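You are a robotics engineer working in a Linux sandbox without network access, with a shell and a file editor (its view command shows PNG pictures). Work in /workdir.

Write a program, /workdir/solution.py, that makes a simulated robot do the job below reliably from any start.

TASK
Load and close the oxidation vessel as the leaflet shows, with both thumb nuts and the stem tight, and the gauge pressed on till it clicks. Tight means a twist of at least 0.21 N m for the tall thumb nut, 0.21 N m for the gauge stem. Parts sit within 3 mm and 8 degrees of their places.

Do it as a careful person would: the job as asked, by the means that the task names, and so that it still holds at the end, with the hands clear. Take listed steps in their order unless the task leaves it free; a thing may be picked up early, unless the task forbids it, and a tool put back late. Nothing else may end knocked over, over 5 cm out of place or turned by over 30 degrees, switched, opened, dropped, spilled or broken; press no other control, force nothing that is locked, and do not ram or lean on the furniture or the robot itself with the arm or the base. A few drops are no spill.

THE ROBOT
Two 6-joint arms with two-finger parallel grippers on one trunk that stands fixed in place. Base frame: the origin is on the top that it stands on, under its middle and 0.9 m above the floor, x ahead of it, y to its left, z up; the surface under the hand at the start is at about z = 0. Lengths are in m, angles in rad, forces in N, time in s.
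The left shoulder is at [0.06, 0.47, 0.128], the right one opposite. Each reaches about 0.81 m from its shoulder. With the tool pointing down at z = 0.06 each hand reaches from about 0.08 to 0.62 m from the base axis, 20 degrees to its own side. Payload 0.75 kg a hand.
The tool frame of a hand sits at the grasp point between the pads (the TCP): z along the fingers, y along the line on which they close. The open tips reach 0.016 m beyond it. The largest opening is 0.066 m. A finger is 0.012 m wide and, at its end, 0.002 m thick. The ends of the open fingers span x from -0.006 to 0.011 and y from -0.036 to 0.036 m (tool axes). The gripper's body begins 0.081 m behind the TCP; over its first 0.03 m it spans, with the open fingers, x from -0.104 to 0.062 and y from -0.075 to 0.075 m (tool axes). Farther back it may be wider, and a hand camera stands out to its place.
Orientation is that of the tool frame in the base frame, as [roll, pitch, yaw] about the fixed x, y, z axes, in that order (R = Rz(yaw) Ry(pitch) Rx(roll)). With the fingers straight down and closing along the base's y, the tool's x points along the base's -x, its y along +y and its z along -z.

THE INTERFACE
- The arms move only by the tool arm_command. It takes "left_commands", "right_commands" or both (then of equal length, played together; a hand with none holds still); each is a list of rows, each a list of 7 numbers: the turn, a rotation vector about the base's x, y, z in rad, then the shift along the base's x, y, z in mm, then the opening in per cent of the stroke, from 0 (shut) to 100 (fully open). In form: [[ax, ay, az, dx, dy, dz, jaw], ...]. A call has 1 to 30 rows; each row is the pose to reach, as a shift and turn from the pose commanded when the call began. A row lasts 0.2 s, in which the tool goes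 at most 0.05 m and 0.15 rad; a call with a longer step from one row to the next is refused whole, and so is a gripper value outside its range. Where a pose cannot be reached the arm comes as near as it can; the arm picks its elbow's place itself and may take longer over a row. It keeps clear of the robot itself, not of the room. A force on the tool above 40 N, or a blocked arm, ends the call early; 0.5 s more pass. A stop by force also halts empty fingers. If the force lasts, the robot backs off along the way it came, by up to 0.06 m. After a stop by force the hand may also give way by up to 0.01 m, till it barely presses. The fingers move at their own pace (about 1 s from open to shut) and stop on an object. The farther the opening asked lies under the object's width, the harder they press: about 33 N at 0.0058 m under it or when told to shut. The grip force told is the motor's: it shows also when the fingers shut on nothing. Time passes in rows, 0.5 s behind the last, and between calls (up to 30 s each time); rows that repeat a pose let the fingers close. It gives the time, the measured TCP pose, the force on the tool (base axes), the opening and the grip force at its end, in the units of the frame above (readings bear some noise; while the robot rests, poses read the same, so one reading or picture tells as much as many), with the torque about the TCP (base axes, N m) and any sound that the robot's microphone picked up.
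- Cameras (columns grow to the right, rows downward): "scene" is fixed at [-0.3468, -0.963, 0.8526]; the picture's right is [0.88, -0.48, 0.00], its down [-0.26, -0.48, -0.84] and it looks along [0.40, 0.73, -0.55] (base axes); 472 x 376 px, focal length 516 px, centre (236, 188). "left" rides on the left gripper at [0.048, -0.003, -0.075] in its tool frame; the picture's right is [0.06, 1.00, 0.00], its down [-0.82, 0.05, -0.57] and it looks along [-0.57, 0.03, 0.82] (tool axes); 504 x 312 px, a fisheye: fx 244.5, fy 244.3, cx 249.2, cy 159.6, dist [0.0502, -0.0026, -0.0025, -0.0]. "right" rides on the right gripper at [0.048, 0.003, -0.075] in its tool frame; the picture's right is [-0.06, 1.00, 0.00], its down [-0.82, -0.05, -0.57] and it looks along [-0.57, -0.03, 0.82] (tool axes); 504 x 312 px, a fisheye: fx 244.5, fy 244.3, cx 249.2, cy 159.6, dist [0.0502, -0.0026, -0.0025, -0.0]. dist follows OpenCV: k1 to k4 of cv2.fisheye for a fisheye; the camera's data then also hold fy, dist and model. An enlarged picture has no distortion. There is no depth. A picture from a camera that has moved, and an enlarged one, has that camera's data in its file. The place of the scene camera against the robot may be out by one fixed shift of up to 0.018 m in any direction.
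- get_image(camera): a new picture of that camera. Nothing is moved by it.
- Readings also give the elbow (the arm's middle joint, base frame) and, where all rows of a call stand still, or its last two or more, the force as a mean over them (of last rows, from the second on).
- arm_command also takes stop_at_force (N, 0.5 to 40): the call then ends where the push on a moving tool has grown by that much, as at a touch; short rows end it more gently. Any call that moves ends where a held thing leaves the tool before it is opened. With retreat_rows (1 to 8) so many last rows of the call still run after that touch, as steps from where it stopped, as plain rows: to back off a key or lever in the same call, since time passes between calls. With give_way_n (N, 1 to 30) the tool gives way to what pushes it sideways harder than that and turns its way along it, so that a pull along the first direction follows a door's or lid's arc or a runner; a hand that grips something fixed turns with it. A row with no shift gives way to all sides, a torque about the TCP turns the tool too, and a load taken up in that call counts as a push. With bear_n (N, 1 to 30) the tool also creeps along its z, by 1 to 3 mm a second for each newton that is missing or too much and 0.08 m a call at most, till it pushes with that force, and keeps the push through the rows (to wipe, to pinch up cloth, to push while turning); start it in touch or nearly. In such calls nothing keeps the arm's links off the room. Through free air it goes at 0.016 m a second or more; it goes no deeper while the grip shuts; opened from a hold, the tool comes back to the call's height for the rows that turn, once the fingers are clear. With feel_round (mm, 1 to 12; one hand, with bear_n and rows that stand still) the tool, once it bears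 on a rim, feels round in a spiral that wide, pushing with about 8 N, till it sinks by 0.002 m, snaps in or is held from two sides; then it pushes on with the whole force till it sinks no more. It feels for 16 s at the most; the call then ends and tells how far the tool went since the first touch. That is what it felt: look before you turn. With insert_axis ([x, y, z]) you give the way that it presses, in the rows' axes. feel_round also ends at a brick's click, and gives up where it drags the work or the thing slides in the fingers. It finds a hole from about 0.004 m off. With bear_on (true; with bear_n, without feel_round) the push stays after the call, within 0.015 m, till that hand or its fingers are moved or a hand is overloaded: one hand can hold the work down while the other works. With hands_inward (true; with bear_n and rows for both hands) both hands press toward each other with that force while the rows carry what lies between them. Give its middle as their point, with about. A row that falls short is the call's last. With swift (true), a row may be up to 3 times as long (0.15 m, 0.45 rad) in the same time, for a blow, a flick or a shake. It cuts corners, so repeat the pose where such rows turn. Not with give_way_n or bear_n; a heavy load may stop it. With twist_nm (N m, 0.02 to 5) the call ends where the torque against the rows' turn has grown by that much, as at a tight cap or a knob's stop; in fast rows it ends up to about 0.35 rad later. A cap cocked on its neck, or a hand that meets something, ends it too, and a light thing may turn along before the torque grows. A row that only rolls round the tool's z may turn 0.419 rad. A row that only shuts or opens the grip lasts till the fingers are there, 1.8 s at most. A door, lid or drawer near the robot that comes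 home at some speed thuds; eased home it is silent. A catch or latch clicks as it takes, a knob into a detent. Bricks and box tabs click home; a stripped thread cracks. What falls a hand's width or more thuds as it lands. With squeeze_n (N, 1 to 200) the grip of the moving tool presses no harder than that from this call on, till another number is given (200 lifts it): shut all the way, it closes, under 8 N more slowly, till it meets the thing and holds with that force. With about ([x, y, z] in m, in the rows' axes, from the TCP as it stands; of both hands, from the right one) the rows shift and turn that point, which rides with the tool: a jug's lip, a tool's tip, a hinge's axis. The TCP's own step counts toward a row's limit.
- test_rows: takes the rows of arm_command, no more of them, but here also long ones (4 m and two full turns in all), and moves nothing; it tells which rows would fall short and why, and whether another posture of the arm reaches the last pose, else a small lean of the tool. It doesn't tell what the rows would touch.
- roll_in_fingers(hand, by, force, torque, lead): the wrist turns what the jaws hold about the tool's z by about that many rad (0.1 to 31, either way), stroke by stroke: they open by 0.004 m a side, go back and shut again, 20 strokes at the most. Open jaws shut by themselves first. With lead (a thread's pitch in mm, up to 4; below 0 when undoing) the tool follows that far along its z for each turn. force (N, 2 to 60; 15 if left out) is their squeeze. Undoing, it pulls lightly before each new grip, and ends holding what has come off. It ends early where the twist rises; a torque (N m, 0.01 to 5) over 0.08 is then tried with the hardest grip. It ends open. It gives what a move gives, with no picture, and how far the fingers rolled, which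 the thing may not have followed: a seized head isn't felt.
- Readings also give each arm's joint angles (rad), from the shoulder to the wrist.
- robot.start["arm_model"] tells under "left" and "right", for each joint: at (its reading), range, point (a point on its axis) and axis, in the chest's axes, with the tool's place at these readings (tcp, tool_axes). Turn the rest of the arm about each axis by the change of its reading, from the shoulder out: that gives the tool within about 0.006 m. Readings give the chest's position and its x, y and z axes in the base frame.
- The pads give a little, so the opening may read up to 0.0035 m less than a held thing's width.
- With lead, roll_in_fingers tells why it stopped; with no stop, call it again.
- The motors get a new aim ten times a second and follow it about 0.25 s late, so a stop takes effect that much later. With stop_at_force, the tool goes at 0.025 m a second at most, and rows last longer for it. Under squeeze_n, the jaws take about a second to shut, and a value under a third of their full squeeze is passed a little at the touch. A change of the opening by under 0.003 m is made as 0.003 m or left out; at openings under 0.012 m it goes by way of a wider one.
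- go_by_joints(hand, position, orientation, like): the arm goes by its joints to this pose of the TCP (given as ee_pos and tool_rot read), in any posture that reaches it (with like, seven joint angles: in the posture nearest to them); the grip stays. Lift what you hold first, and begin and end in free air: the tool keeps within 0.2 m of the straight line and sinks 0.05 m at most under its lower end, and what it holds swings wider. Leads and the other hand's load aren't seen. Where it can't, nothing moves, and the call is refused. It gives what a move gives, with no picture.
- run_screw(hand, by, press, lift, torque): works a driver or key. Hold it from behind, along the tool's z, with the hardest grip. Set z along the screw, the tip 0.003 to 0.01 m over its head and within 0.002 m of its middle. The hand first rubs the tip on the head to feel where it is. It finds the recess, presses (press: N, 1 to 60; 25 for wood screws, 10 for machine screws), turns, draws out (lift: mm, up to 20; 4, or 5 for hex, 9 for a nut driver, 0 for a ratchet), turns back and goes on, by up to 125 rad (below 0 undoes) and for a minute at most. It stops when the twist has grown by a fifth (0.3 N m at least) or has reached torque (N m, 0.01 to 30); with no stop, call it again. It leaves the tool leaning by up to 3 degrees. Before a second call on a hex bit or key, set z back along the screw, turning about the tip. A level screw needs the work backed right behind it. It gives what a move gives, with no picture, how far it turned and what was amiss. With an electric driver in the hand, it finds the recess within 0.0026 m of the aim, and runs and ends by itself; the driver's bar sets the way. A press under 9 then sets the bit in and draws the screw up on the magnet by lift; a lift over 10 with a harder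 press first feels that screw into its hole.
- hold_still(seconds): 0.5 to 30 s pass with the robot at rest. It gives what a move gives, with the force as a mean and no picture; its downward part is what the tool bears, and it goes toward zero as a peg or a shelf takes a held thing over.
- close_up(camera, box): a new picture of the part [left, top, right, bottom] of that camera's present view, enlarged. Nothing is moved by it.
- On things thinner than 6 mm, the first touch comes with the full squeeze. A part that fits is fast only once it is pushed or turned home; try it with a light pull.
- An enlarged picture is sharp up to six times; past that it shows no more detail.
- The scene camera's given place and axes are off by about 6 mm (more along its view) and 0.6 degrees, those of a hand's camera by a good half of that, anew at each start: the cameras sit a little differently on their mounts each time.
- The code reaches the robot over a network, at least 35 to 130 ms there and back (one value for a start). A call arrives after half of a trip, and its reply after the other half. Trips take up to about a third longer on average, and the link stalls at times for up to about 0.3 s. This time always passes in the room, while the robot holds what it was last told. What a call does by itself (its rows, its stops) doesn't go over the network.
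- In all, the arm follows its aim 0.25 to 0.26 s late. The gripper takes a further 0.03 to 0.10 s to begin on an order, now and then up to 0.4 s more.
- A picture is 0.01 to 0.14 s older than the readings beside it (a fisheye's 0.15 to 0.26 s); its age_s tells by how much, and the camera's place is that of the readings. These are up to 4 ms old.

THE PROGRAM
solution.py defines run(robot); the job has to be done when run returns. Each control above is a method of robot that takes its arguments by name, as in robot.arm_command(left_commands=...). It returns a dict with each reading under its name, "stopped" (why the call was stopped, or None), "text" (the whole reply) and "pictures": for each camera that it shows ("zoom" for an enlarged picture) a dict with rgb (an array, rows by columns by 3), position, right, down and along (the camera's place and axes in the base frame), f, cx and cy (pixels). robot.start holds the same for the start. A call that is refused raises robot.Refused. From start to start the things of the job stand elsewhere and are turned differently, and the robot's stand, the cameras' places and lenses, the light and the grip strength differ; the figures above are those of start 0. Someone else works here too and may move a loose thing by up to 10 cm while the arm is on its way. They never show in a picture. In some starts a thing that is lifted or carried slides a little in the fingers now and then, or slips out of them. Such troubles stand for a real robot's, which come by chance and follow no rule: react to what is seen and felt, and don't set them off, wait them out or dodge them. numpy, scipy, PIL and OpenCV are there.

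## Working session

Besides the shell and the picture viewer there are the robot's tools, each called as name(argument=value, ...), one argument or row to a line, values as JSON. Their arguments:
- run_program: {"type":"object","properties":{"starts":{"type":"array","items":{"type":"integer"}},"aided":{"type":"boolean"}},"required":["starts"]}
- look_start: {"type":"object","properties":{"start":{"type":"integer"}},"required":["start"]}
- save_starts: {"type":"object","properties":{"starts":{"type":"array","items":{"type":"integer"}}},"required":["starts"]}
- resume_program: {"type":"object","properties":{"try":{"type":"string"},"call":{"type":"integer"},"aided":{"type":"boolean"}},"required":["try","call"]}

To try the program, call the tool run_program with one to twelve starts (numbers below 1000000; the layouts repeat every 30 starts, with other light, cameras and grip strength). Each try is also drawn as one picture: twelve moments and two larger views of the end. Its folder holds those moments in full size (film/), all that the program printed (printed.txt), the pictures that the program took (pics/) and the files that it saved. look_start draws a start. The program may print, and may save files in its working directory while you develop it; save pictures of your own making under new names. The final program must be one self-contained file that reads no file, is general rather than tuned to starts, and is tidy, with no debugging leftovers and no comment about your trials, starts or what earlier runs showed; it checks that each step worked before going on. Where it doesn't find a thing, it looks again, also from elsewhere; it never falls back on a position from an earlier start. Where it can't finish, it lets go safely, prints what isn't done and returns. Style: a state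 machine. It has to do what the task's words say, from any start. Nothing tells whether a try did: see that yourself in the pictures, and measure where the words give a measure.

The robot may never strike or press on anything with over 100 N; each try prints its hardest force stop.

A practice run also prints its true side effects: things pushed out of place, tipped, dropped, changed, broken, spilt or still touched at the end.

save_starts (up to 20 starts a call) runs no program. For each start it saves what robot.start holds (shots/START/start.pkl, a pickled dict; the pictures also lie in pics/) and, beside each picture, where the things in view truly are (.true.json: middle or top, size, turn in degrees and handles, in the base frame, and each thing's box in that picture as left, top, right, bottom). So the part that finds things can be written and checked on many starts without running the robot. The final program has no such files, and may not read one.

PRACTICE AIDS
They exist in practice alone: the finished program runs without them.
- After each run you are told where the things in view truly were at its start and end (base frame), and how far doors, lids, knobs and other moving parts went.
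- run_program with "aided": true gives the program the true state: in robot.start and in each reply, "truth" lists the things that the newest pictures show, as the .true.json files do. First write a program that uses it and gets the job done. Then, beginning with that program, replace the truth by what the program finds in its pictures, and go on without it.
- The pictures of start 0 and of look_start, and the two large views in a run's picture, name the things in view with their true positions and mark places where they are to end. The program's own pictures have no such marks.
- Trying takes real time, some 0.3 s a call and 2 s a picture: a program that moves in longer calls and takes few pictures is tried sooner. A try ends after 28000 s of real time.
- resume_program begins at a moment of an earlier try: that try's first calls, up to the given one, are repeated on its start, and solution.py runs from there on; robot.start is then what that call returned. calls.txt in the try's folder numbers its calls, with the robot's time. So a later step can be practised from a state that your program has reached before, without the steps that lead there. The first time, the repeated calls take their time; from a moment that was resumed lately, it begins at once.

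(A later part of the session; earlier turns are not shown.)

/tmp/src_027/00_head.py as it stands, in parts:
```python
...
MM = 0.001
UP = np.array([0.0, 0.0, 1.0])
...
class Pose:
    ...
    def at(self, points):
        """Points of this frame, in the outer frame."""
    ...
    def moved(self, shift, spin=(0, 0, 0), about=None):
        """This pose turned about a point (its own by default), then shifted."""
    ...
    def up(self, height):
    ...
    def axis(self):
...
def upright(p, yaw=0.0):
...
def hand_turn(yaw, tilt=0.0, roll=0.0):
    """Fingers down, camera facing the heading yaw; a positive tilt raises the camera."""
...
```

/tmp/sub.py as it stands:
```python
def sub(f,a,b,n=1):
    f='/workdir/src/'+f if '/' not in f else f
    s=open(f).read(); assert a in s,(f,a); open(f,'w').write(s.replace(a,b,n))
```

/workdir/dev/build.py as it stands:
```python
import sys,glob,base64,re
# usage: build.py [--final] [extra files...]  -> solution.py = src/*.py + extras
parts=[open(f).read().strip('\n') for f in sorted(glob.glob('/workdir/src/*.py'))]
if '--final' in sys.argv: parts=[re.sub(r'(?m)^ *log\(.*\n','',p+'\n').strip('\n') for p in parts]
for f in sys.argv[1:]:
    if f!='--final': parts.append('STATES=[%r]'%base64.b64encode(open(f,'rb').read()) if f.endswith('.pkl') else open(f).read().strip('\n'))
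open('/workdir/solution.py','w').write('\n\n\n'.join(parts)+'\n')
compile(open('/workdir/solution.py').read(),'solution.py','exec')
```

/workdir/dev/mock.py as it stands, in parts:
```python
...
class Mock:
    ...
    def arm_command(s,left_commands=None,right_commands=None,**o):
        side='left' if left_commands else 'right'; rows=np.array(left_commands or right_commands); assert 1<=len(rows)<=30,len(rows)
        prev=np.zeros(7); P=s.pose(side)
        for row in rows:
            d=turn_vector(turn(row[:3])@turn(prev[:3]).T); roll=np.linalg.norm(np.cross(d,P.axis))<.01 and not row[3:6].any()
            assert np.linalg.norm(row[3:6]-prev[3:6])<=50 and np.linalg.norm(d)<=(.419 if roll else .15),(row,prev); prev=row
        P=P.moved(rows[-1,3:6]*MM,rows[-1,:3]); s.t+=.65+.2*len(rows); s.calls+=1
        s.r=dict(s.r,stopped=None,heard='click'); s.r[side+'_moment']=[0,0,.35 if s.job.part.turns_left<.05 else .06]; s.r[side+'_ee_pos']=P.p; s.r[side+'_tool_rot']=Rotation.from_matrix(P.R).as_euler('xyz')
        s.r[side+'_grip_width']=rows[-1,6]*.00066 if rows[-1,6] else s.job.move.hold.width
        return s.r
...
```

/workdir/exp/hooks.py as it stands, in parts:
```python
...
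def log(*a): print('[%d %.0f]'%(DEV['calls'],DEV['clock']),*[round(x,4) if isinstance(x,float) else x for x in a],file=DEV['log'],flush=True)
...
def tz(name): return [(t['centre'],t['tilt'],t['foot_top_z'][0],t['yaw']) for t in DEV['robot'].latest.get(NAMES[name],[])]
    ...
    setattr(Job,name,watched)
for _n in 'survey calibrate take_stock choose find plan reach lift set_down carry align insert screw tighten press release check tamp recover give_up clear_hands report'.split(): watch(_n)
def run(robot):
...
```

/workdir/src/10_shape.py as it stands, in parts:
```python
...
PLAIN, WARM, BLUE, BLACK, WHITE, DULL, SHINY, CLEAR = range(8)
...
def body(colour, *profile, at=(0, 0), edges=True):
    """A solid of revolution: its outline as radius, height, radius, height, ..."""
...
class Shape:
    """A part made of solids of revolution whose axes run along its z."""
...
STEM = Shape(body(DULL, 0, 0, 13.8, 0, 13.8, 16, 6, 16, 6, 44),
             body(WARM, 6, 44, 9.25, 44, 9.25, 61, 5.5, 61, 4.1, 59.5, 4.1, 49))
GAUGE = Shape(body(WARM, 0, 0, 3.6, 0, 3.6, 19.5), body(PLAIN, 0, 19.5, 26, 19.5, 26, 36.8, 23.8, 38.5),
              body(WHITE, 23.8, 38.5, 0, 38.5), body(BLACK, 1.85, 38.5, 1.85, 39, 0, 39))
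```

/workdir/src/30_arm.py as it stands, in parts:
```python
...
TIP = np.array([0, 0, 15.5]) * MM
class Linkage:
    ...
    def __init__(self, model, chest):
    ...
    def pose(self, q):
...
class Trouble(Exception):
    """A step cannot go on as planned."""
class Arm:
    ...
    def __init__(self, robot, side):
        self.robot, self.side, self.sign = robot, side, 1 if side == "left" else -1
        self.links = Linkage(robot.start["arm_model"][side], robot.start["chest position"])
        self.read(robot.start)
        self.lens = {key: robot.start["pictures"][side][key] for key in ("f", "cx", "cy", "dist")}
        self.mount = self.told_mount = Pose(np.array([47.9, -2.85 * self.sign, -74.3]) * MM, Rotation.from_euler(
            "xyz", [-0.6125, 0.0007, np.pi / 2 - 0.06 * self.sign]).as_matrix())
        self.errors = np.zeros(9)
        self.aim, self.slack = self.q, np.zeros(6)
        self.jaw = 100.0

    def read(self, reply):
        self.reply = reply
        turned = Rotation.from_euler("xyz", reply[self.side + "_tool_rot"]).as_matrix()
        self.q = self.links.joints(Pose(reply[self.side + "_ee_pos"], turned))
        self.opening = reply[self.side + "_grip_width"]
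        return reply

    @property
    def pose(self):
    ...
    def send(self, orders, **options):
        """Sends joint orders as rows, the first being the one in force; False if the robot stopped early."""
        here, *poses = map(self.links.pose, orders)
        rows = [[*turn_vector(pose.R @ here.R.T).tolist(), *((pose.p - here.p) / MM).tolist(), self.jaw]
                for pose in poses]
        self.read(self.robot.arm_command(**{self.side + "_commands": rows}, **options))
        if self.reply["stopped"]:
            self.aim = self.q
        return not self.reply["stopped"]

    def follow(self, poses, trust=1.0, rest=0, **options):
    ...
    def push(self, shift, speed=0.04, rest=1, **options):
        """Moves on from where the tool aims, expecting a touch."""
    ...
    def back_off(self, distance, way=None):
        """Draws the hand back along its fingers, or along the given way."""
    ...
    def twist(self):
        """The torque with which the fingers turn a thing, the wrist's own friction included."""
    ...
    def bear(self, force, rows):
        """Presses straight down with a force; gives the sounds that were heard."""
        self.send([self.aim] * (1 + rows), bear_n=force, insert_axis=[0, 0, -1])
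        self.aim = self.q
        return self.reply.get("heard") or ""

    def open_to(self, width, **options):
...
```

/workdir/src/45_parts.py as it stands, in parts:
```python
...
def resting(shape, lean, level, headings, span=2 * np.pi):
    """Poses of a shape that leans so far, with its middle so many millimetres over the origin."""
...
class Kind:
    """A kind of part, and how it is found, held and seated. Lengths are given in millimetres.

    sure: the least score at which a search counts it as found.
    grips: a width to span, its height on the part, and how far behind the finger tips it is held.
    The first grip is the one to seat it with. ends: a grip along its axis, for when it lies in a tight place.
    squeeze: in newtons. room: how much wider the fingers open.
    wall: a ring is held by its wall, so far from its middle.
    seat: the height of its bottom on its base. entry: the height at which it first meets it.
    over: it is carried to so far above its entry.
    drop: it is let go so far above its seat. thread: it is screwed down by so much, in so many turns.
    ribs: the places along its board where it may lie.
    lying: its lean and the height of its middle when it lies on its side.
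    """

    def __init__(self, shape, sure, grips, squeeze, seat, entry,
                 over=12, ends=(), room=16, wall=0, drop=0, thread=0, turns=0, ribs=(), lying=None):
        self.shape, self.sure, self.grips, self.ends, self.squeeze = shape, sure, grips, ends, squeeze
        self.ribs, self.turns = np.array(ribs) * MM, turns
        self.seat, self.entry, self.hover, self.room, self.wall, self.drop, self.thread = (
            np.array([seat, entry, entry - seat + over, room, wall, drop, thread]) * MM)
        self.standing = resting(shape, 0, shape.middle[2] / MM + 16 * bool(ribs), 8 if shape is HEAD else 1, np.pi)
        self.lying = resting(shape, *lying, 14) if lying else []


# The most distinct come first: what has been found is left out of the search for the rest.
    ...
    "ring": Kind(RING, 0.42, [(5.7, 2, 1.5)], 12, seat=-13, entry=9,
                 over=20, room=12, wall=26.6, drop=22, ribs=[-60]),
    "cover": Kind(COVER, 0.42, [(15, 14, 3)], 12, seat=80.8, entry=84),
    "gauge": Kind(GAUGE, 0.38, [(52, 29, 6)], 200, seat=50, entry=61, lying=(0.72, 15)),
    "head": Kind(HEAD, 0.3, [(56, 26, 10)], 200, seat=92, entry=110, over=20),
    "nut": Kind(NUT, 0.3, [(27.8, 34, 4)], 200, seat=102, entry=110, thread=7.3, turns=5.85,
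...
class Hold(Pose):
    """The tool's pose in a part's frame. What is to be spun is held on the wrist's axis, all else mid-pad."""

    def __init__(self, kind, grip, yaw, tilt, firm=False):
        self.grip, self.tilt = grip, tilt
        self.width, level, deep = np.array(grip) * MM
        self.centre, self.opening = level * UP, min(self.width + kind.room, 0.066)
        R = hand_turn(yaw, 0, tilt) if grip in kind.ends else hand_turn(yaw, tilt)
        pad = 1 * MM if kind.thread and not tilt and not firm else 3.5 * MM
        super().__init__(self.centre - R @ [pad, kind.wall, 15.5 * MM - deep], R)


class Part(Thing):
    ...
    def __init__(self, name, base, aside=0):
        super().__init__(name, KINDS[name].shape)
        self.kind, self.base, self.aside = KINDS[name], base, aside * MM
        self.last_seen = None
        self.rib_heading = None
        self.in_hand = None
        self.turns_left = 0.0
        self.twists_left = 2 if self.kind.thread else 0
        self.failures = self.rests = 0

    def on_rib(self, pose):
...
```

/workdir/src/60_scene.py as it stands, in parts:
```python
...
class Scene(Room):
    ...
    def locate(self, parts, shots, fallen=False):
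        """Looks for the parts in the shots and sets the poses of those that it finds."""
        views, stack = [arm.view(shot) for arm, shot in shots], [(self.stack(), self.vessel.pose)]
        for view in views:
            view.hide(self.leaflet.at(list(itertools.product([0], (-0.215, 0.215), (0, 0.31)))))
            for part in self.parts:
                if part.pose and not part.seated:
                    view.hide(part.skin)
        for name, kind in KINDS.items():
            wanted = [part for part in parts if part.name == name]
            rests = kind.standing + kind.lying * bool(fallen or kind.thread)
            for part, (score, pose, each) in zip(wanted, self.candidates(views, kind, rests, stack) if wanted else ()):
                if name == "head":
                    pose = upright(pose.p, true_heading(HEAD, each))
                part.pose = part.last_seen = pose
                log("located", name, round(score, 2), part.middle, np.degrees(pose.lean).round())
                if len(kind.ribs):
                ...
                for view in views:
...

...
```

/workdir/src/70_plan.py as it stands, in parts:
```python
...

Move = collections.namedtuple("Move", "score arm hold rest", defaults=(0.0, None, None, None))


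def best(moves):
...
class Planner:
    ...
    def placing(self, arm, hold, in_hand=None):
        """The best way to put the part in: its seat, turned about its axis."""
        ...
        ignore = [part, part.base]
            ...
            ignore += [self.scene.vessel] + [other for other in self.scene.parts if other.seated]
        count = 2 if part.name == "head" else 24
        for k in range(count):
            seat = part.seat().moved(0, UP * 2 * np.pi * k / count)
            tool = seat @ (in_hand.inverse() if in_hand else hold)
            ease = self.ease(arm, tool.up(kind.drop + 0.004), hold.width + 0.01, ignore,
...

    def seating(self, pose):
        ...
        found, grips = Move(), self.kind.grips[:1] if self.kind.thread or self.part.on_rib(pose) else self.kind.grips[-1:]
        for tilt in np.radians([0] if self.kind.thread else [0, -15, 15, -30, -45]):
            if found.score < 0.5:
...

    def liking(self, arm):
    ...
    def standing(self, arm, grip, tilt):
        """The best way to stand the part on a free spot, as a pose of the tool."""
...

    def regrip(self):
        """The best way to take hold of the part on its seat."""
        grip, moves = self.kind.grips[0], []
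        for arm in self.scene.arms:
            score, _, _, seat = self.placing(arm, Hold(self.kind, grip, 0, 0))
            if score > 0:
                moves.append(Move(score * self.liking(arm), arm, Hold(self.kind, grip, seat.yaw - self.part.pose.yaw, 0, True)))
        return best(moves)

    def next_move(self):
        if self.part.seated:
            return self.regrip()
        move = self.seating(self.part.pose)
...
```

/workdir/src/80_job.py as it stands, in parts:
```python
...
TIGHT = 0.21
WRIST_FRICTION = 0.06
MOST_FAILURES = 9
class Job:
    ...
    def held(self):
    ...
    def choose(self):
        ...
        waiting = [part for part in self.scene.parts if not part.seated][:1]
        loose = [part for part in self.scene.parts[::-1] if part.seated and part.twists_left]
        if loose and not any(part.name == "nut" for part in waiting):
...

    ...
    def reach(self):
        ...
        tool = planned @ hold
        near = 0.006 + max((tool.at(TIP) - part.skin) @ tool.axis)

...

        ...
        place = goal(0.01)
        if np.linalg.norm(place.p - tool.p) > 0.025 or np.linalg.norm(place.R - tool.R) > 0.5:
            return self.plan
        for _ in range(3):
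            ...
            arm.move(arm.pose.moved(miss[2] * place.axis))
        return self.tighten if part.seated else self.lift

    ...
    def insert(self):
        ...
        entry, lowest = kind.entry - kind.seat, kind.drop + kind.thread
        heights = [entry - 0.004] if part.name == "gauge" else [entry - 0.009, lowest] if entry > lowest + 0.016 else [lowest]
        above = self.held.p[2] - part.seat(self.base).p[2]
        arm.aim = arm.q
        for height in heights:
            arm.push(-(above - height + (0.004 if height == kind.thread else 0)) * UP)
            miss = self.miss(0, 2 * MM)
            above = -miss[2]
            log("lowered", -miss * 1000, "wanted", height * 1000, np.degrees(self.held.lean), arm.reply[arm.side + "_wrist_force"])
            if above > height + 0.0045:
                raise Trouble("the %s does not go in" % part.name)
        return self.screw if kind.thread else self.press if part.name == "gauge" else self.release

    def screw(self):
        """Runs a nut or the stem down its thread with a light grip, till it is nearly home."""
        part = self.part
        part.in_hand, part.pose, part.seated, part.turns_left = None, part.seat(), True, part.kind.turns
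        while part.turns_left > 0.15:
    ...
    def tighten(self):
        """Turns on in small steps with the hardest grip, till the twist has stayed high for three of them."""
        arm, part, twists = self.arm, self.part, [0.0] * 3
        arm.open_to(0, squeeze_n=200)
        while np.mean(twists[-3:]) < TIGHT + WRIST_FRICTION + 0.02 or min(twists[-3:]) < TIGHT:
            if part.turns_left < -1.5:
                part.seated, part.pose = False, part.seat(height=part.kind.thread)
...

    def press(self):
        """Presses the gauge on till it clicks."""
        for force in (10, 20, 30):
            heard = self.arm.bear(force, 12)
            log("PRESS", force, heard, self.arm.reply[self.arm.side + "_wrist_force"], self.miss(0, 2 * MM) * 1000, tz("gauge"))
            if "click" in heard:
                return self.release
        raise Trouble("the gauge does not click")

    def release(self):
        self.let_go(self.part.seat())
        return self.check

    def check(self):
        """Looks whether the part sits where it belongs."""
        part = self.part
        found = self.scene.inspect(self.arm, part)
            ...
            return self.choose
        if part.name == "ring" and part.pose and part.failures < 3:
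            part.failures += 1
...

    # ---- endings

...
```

View /workdir/view/m.png

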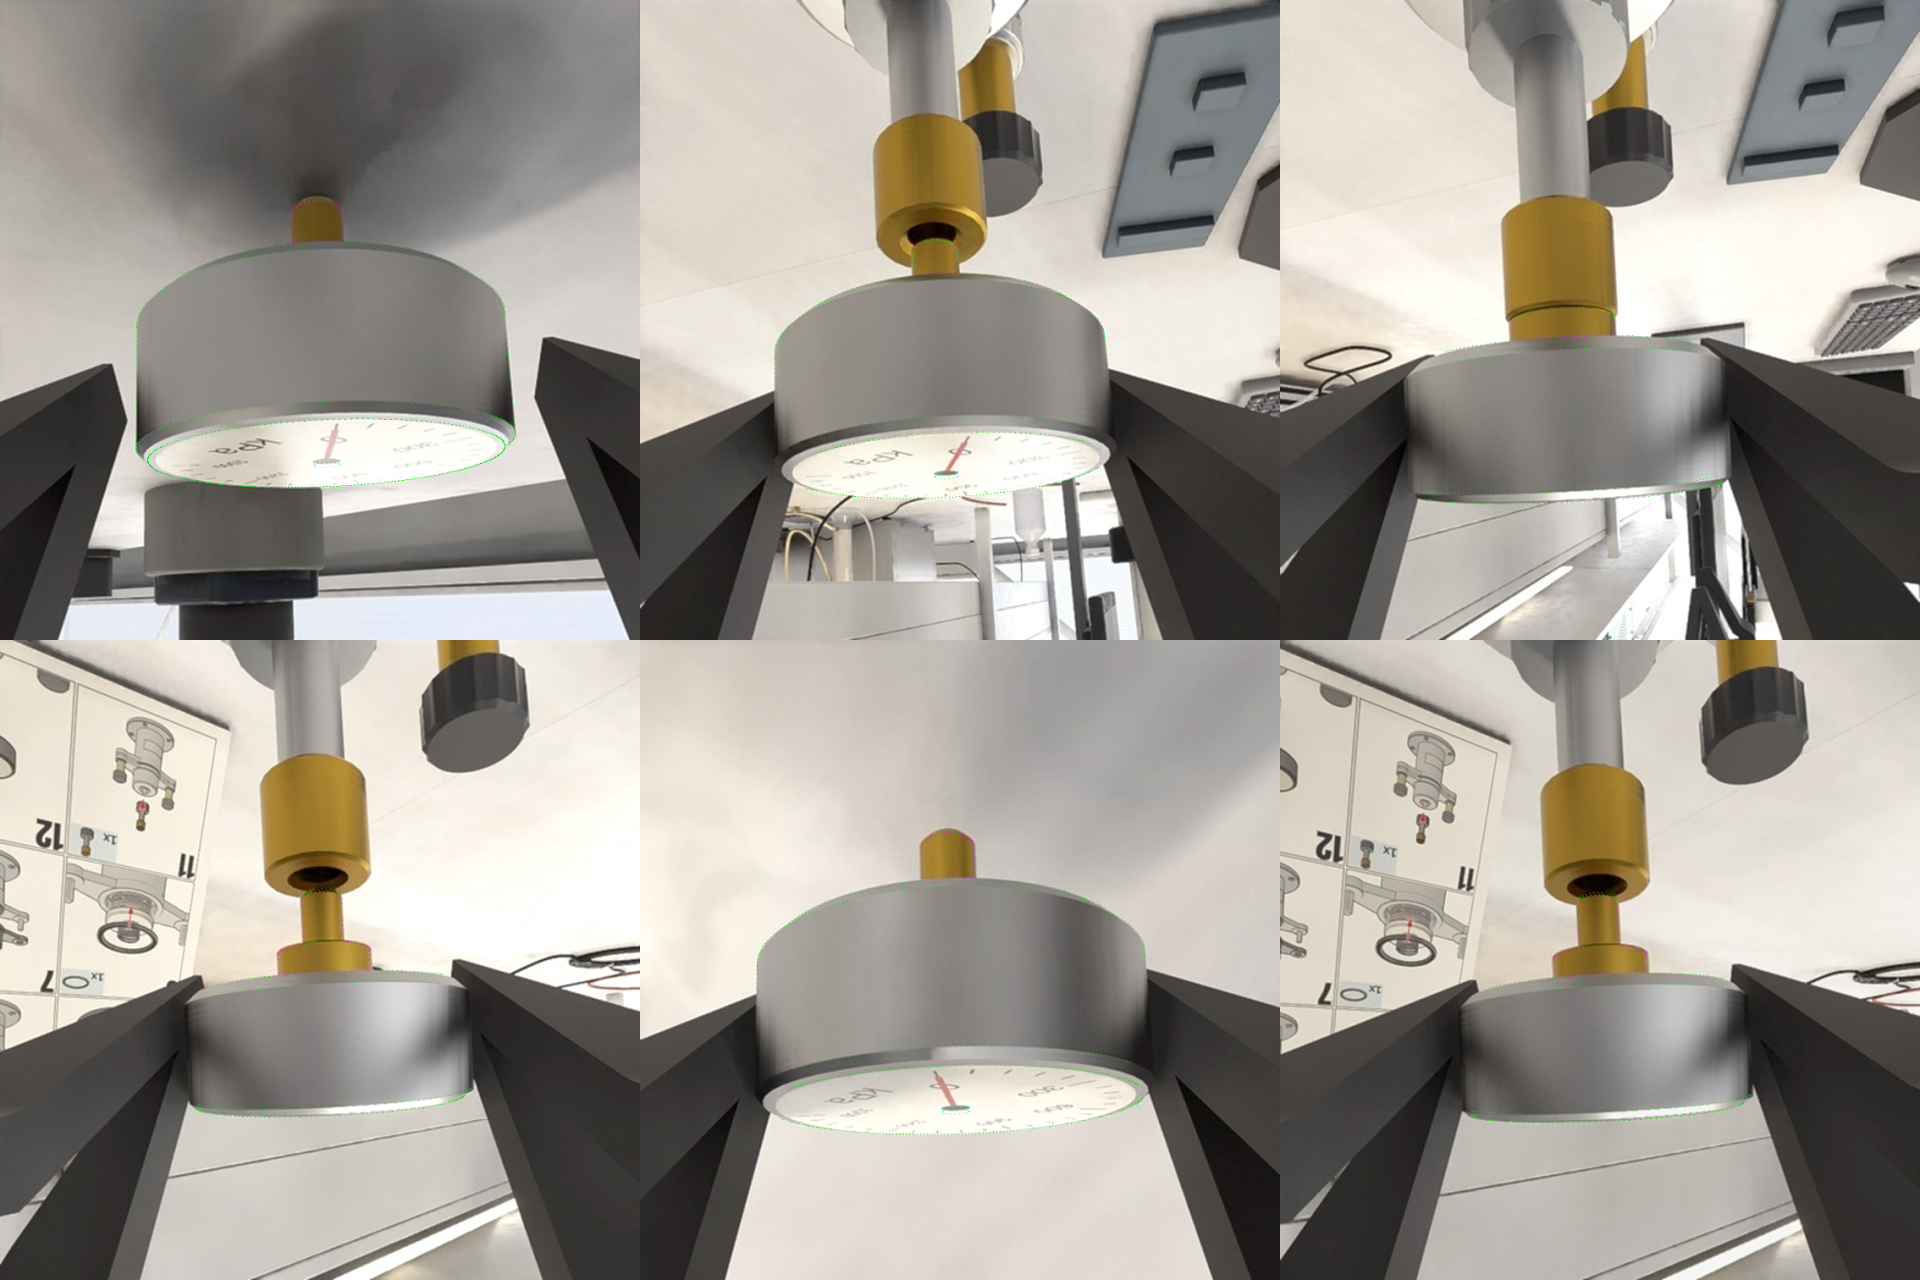

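```bash
cd /workdir && grep -h "heard" runs/0{27,28,29,30}*/log.txt | cut -c1-100 | head -20; python3 - <<'EOF'
exec(open('/tmp/sub.py').read())
sub('10_shape.py',"""GAUGE = Shape(body(WARM, 0, 0, 3.6, 0, 3.6, 19.5), body(PLAIN, 0, 19.5, 26, 19.5, 26, 36.8, 23.8, 38.5),
              body(WHITE, 23.8, 38.5, 0, 38.5), body(BLACK, 1.85, 38.5, 1.85, 39, 0, 39))""",
"""GAUGE = Shape(body(WARM, 0, 0, 3.1, 0, 3.7, 0.6, 3.7, 10.9, 8.6, 10.9, 8.6, 18.2),
              body(PLAIN, 8.6, 18.2, 24.2, 18.2, 26, 20, 26, 37, 24.5, 38.5),
              body(WHITE, 24.5, 38.5, 0, 38.5), body(BLACK, 1.85, 38.5, 1.85, 39, 0, 39))""")
sub('10_shape.py',"body(WARM, 6, 44, 9.25, 44, 9.25, 61, 5.5, 61, 4.1, 59.5, 4.1, 49))","body(WARM, 6, 44, 9.25, 44, 9.25, 60, 8.3, 61, 5.5, 61, 4.1, 59.5, 4.1, 49))")
P='45_parts.py'
sub(P,"""    ribs: the places along its board where it may lie.
""","""    touch: a grip that only sets the finger tips on its top. forces: what they then press with, in newtons.
    ribs: the places along its board where it may lie.
""")
sub(P,"""    def __init__(self, shape, sure, grips, squeeze, seat, entry,
                 over=12, ends=(), room=16, wall=0, drop=0, thread=0, turns=0, ribs=(), lying=None):
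        self.shape, self.sure, self.grips, self.ends, self.squeeze = shape, sure, grips, ends, squeeze
        self.ribs, self.turns = np.array(ribs) * MM, turns
""","""    def __init__(self, shape, sure, grips, squeeze, seat, entry, over=12, ends=(), room=16, wall=0, drop=0,
                 thread=0, turns=0, touch=None, forces=(), ribs=(), lying=None):
        self.shape, self.sure, self.grips, self.ends, self.squeeze = shape, sure, grips, ends, squeeze
        self.ribs, self.turns, self.touch, self.forces = np.array(ribs) * MM, turns, touch, forces
""")
sub(P,"""        self.lying = resting(shape, *lying, 14) if lying else []
""","""        self.lying = resting(shape, *lying, 14) if lying else []
        self.fallen = self.lying + [self.standing[0].up(-depth * MM) for depth in (8, 16) if ribs]
""")
sub(P,"over=20, room=12, wall=26.6, drop=22, ribs=[-60]),","over=20, room=12, wall=26.6, drop=22, touch=(51, 3, 0), forces=[5], ribs=[-60]),")
sub(P,"seat=50, entry=61, lying=(0.72, 15)),","seat=50, entry=61,\n                  touch=(0, 38.5, 0), forces=[16, 23, 30], lying=(0.72, 15)),")
sub(P,"""    \"\"\"The tool's pose in a part's frame. What is to be spun is held on the wrist's axis, all else mid-pad.\"\"\"
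""","""    \"\"\"The tool's pose in a part's frame.

    What is to be spun is held on the wrist's axis, all else mid-pad. Tilted finger tips press with their lower corner.
    \"\"\"
""")
sub(P,"""        self.centre, self.opening = level * UP, min(self.width + kind.room, 0.066)
        R = hand_turn(yaw, 0, tilt) if grip in kind.ends else hand_turn(yaw, tilt)
        pad = 1 * MM if kind.thread and not tilt and not firm else 3.5 * MM
        super().__init__(self.centre - R @ [pad, kind.wall, 15.5 * MM - deep], R)
""","""        self.centre, self.opening, wall = level * UP, min(self.width + kind.room, 0.066), kind.wall
        R = hand_turn(yaw, 0, tilt) if grip in kind.ends else hand_turn(yaw, tilt)
        pad = 1 * MM if kind.thread and not tilt and not firm else 3.5 * MM
        if grip == kind.touch:
            self.opening, wall, pad = self.width, 0, pad - 4.8 * MM * np.sign(tilt)
        super().__init__(self.centre - R @ [pad, wall, 15.5 * MM - deep], R)
""")
sub(P,"""        self.twists_left = 2 if self.kind.thread else 0
""","""        self.passes_left = 2 if self.kind.thread else int(name == "gauge")
""")
sub('60_scene.py',"rests = kind.standing + kind.lying * bool(fallen or kind.thread)","rests = kind.standing + kind.fallen * bool(fallen or kind.thread)")
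P='30_arm.py'
sub(P,"""        self.read(robot.start)
""","""        self.clicked = False
        self.read(robot.start)
""")
sub(P,"""        self.opening = reply[self.side + "_grip_width"]
""","""        self.opening = reply[self.side + "_grip_width"]
        self.clicked |= any(sound in (reply.get("heard") or "") for sound in ("snap", "click"))
""")
sub(P,'''        """Presses straight down with a force; gives the sounds that were heard."""''','''        """Presses straight down with a force."""''')
sub(P,"""        self.aim = self.q
        return self.reply.get("heard") or ""
""","""        self.aim = self.q
""")
P='70_plan.py'
sub(P,'''    def regrip(self):
        """The best way to take hold of the part on its seat."""
        grip, moves = self.kind.grips[0], []
        for arm in self.scene.arms:
            score, _, _, seat = self.placing(arm, Hold(self.kind, grip, 0, 0))
            if score > 0:
                moves.append(Move(score * self.liking(arm), arm, Hold(self.kind, grip, seat.yaw - self.part.pose.yaw, 0, True)))
        return best(moves)
''','''    def finishing(self):
        """The best way to get the fingers to the part on its seat, to tighten or to press it."""
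        kind, moves = self.kind, []
        grip = kind.touch or kind.grips[0]
        for arm, tilt in itertools.product(self.scene.arms, TILTS if self.part.name == "gauge" else [0]):
            score, _, _, seat = self.placing(arm, Hold(kind, grip, 0, tilt))
            if score > 0:
                moves.append(Move(score * self.liking(arm) * (1 - 0.45 * abs(tilt)), arm,
                                  Hold(kind, grip, seat.yaw - self.part.pose.yaw, tilt, firm=True)))
        return best(moves)
''')
sub(P,"return self.regrip()","return self.finishing()")
sub(P,"for tilt in np.radians([0] if self.kind.thread else [0, -15, 15, -30, -45]):","for tilt in [0] if self.kind.thread else TILTS:")
sub(P,"""defaults=(0.0, None, None, None))
""","""defaults=(0.0, None, None, None))
TILTS = np.radians([0, -15, 15, -30, -45])
""")
sub(P,"""        count = 2 if part.name == "head" else 24
        for k in range(count):
            seat = part.seat().moved(0, UP * 2 * np.pi * k / count)
""","""        count = 2 if part.name == "head" or part.name == "ring" and part.seated else 24
        for k in range(count):
            seat = (part.pose if part.seated else part.seat()).moved(0, UP * 2 * np.pi * k / count)
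""")
P='80_job.py'
s=open('src/'+P).read().replace('twists_left','passes_left'); open('src/'+P,'w').write(s)
sub(P,"near = 0.006 + max((tool.at(TIP) - part.skin) @ tool.axis)","near = 0.006 + max((tool.at(TIP) - part.skin) @ tool.axis) + part.kind.drop * part.seated")
sub(P,"""        if np.linalg.norm(place.p - tool.p) > 0.025 or np.linalg.norm(place.R - tool.R) > 0.5:
""","""        if (np.linalg.norm(place.p - tool.p) > 0.025 or np.linalg.norm(place.R - tool.R) > 0.5
                or part.on_rib(planned) != part.on_rib(part.pose)):
""")
sub(P,"return self.tighten if part.seated else self.lift","return self.lift if not part.seated else self.tighten if part.kind.thread else self.press")
sub(P,"""        heights = [entry - 0.004] if part.name == "gauge" else [entry - 0.009, lowest] if entry > lowest + 0.016 else [lowest]
        above = self.held.p[2] - part.seat(self.base).p[2]
        arm.aim = arm.q
        for height in heights:
            arm.push(-(above - height + (0.004 if height == kind.thread else 0)) * UP)
            miss = self.miss(0, 2 * MM)
            above = -miss[2]
            log("lowered", -miss * 1000, "wanted", height * 1000, np.degrees(self.held.lean), arm.reply[arm.side + "_wrist_force"])
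            if above > height + 0.0045:
                raise Trouble("the %s does not go in" % part.name)
        return self.screw if kind.thread else self.press if part.name == "gauge" else self.release
""","""        above = self.held.p[2] - part.seat(self.base).p[2]
        arm.aim, arm.clicked = arm.q, False
        for height in [entry - 0.009, lowest] if entry > lowest + 0.016 else [lowest]:
            for _ in range(2):
                arm.push(-(above - height + (0.004 if height == kind.thread else 0)) * UP)
                before, above = above, -self.miss(0, 2 * MM)[2]
                log("lowered", (self.held.p - part.seat(self.base).p) * 1000, "wanted", height * 1000, np.degrees(self.held.lean), arm.reply[arm.side + "_wrist_force"])
                if above < height + 0.003 or above > before - 0.004:
                    break
            if above > height + 0.0045:
                raise Trouble("the %s does not go in" % part.name)
        if part.name == "gauge" and arm.clicked:
            part.passes_left = 0
        return self.screw if kind.thread else self.release
""")
sub(P,'''        """Turns on in small steps with the hardest grip, till the twist has stayed high for three of them."""
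        arm, part, twists = self.arm, self.part, [0.0] * 3
        arm.open_to(0, squeeze_n=200)
        while np.mean(twists[-3:]) < TIGHT + WRIST_FRICTION + 0.02 or min(twists[-3:]) < TIGHT:
''','''        """Turns on in small steps with the hardest grip, till three of the last few have met a high twist."""
        arm, part, twists = self.arm, self.part, []
        arm.open_to(0, squeeze_n=200)
        while sum(twist > TIGHT + TWIST_DOUBT for twist in twists[-7:]) < 3:
''')
sub(P,"WRIST_FRICTION = 0.06","TWIST_DOUBT = 0.08")
s=open('src/'+P).read()
a=s.index('    def press(self):'); b=s.index('    def release(self):')
s=s[:a]+'''    def press(self):
        """Presses with the finger tips: the seal ring down onto the rim, the gauge till it clicks."""
        arm, part = self.arm, self.part
        arm.clicked = False
        for force in part.kind.forces:
            if not arm.clicked:
                arm.bear(force, 12)
                log("PRESS", force, arm.reply[arm.side + "_wrist_force"], arm.pose.p * 1000, tz(part.name))
        if part.name == "gauge" and not arm.clicked:
            raise Trouble("the gauge does not click")
        part.passes_left = 0
        arm.back_off(0.04, UP)
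        arm.open_to(0.066)
        return self.check

'''+s[b:]
a=s.index('        if part.name == "ring" and part.pose and part.failures < 3:'); b=s.index('    # ---- endings')
s=s[:a]+'''        if part.name == "ring" and part.pose and off.p[2] < 0.025 and np.linalg.norm(off.p[:2]) < 8 * MM:
            high_side = np.arctan2(-part.pose.axis[0], part.pose.axis[1])
            part.pose, part.seated, part.passes_left = upright(part.seat().p, high_side), True, 1
        raise Trouble("the %s is not on its seat" % part.name)

'''+s[b:]
open('src/'+P,'w').write(s)
sub('/workdir/exp/hooks.py',' check tamp recover',' check recover')
sub('/workdir/dev/mock.py',"heard='click'","heard='snap' if 'bear_n' in o else None")
EOF
export OMP_NUM_THREADS=1 OPENBLAS_NUM_THREADS=1; (timeout 570 python3 dev/mock.py - 3 19 27 > /tmp/m1.txt 2>&1 &  timeout 570 python3 dev/mock.py - 0 5 9 > /tmp/m2.txt 2>&1; wait); cat /tmp/m1.txt /tmp/m2.txt | uniq -c
```

```text
[138 252] NOTE arm_command heard thud
[700 1278] NOTE arm_command heard snap
[708 1296] NOTE arm_command heard pop
[774 1413] NOTE arm_command heard snap
      1 == 3 The vessel is loaded and closed.
      1    sim 874 s, 395 moves, 155 pics, cpu 30
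      1 == 19 The vessel is loaded and closed.
      1    sim 856 s, 400 moves, 160 pics, cpu 28
      1 == 27 The vessel is loaded and closed.
      1    sim 832 s, 389 moves, 155 pics, cpu 20
      1 == 0 The vessel is loaded and closed.
      1    sim 932 s, 420 moves, 165 pics, cpu 34
      1 == 5 The vessel is loaded and closed.
      1    sim 866 s, 394 moves, 155 pics, cpu 25
      1 == 9 The vessel is loaded and closed.
      1    sim 851 s, 388 moves, 150 pics, cpu 18
```

```bash
cd /workdir
python3 dev/build.py exp/hooks.py && rm -rf /tmp/src_031 && cp -r src /tmp/src_031
```

```text
(no output)
```

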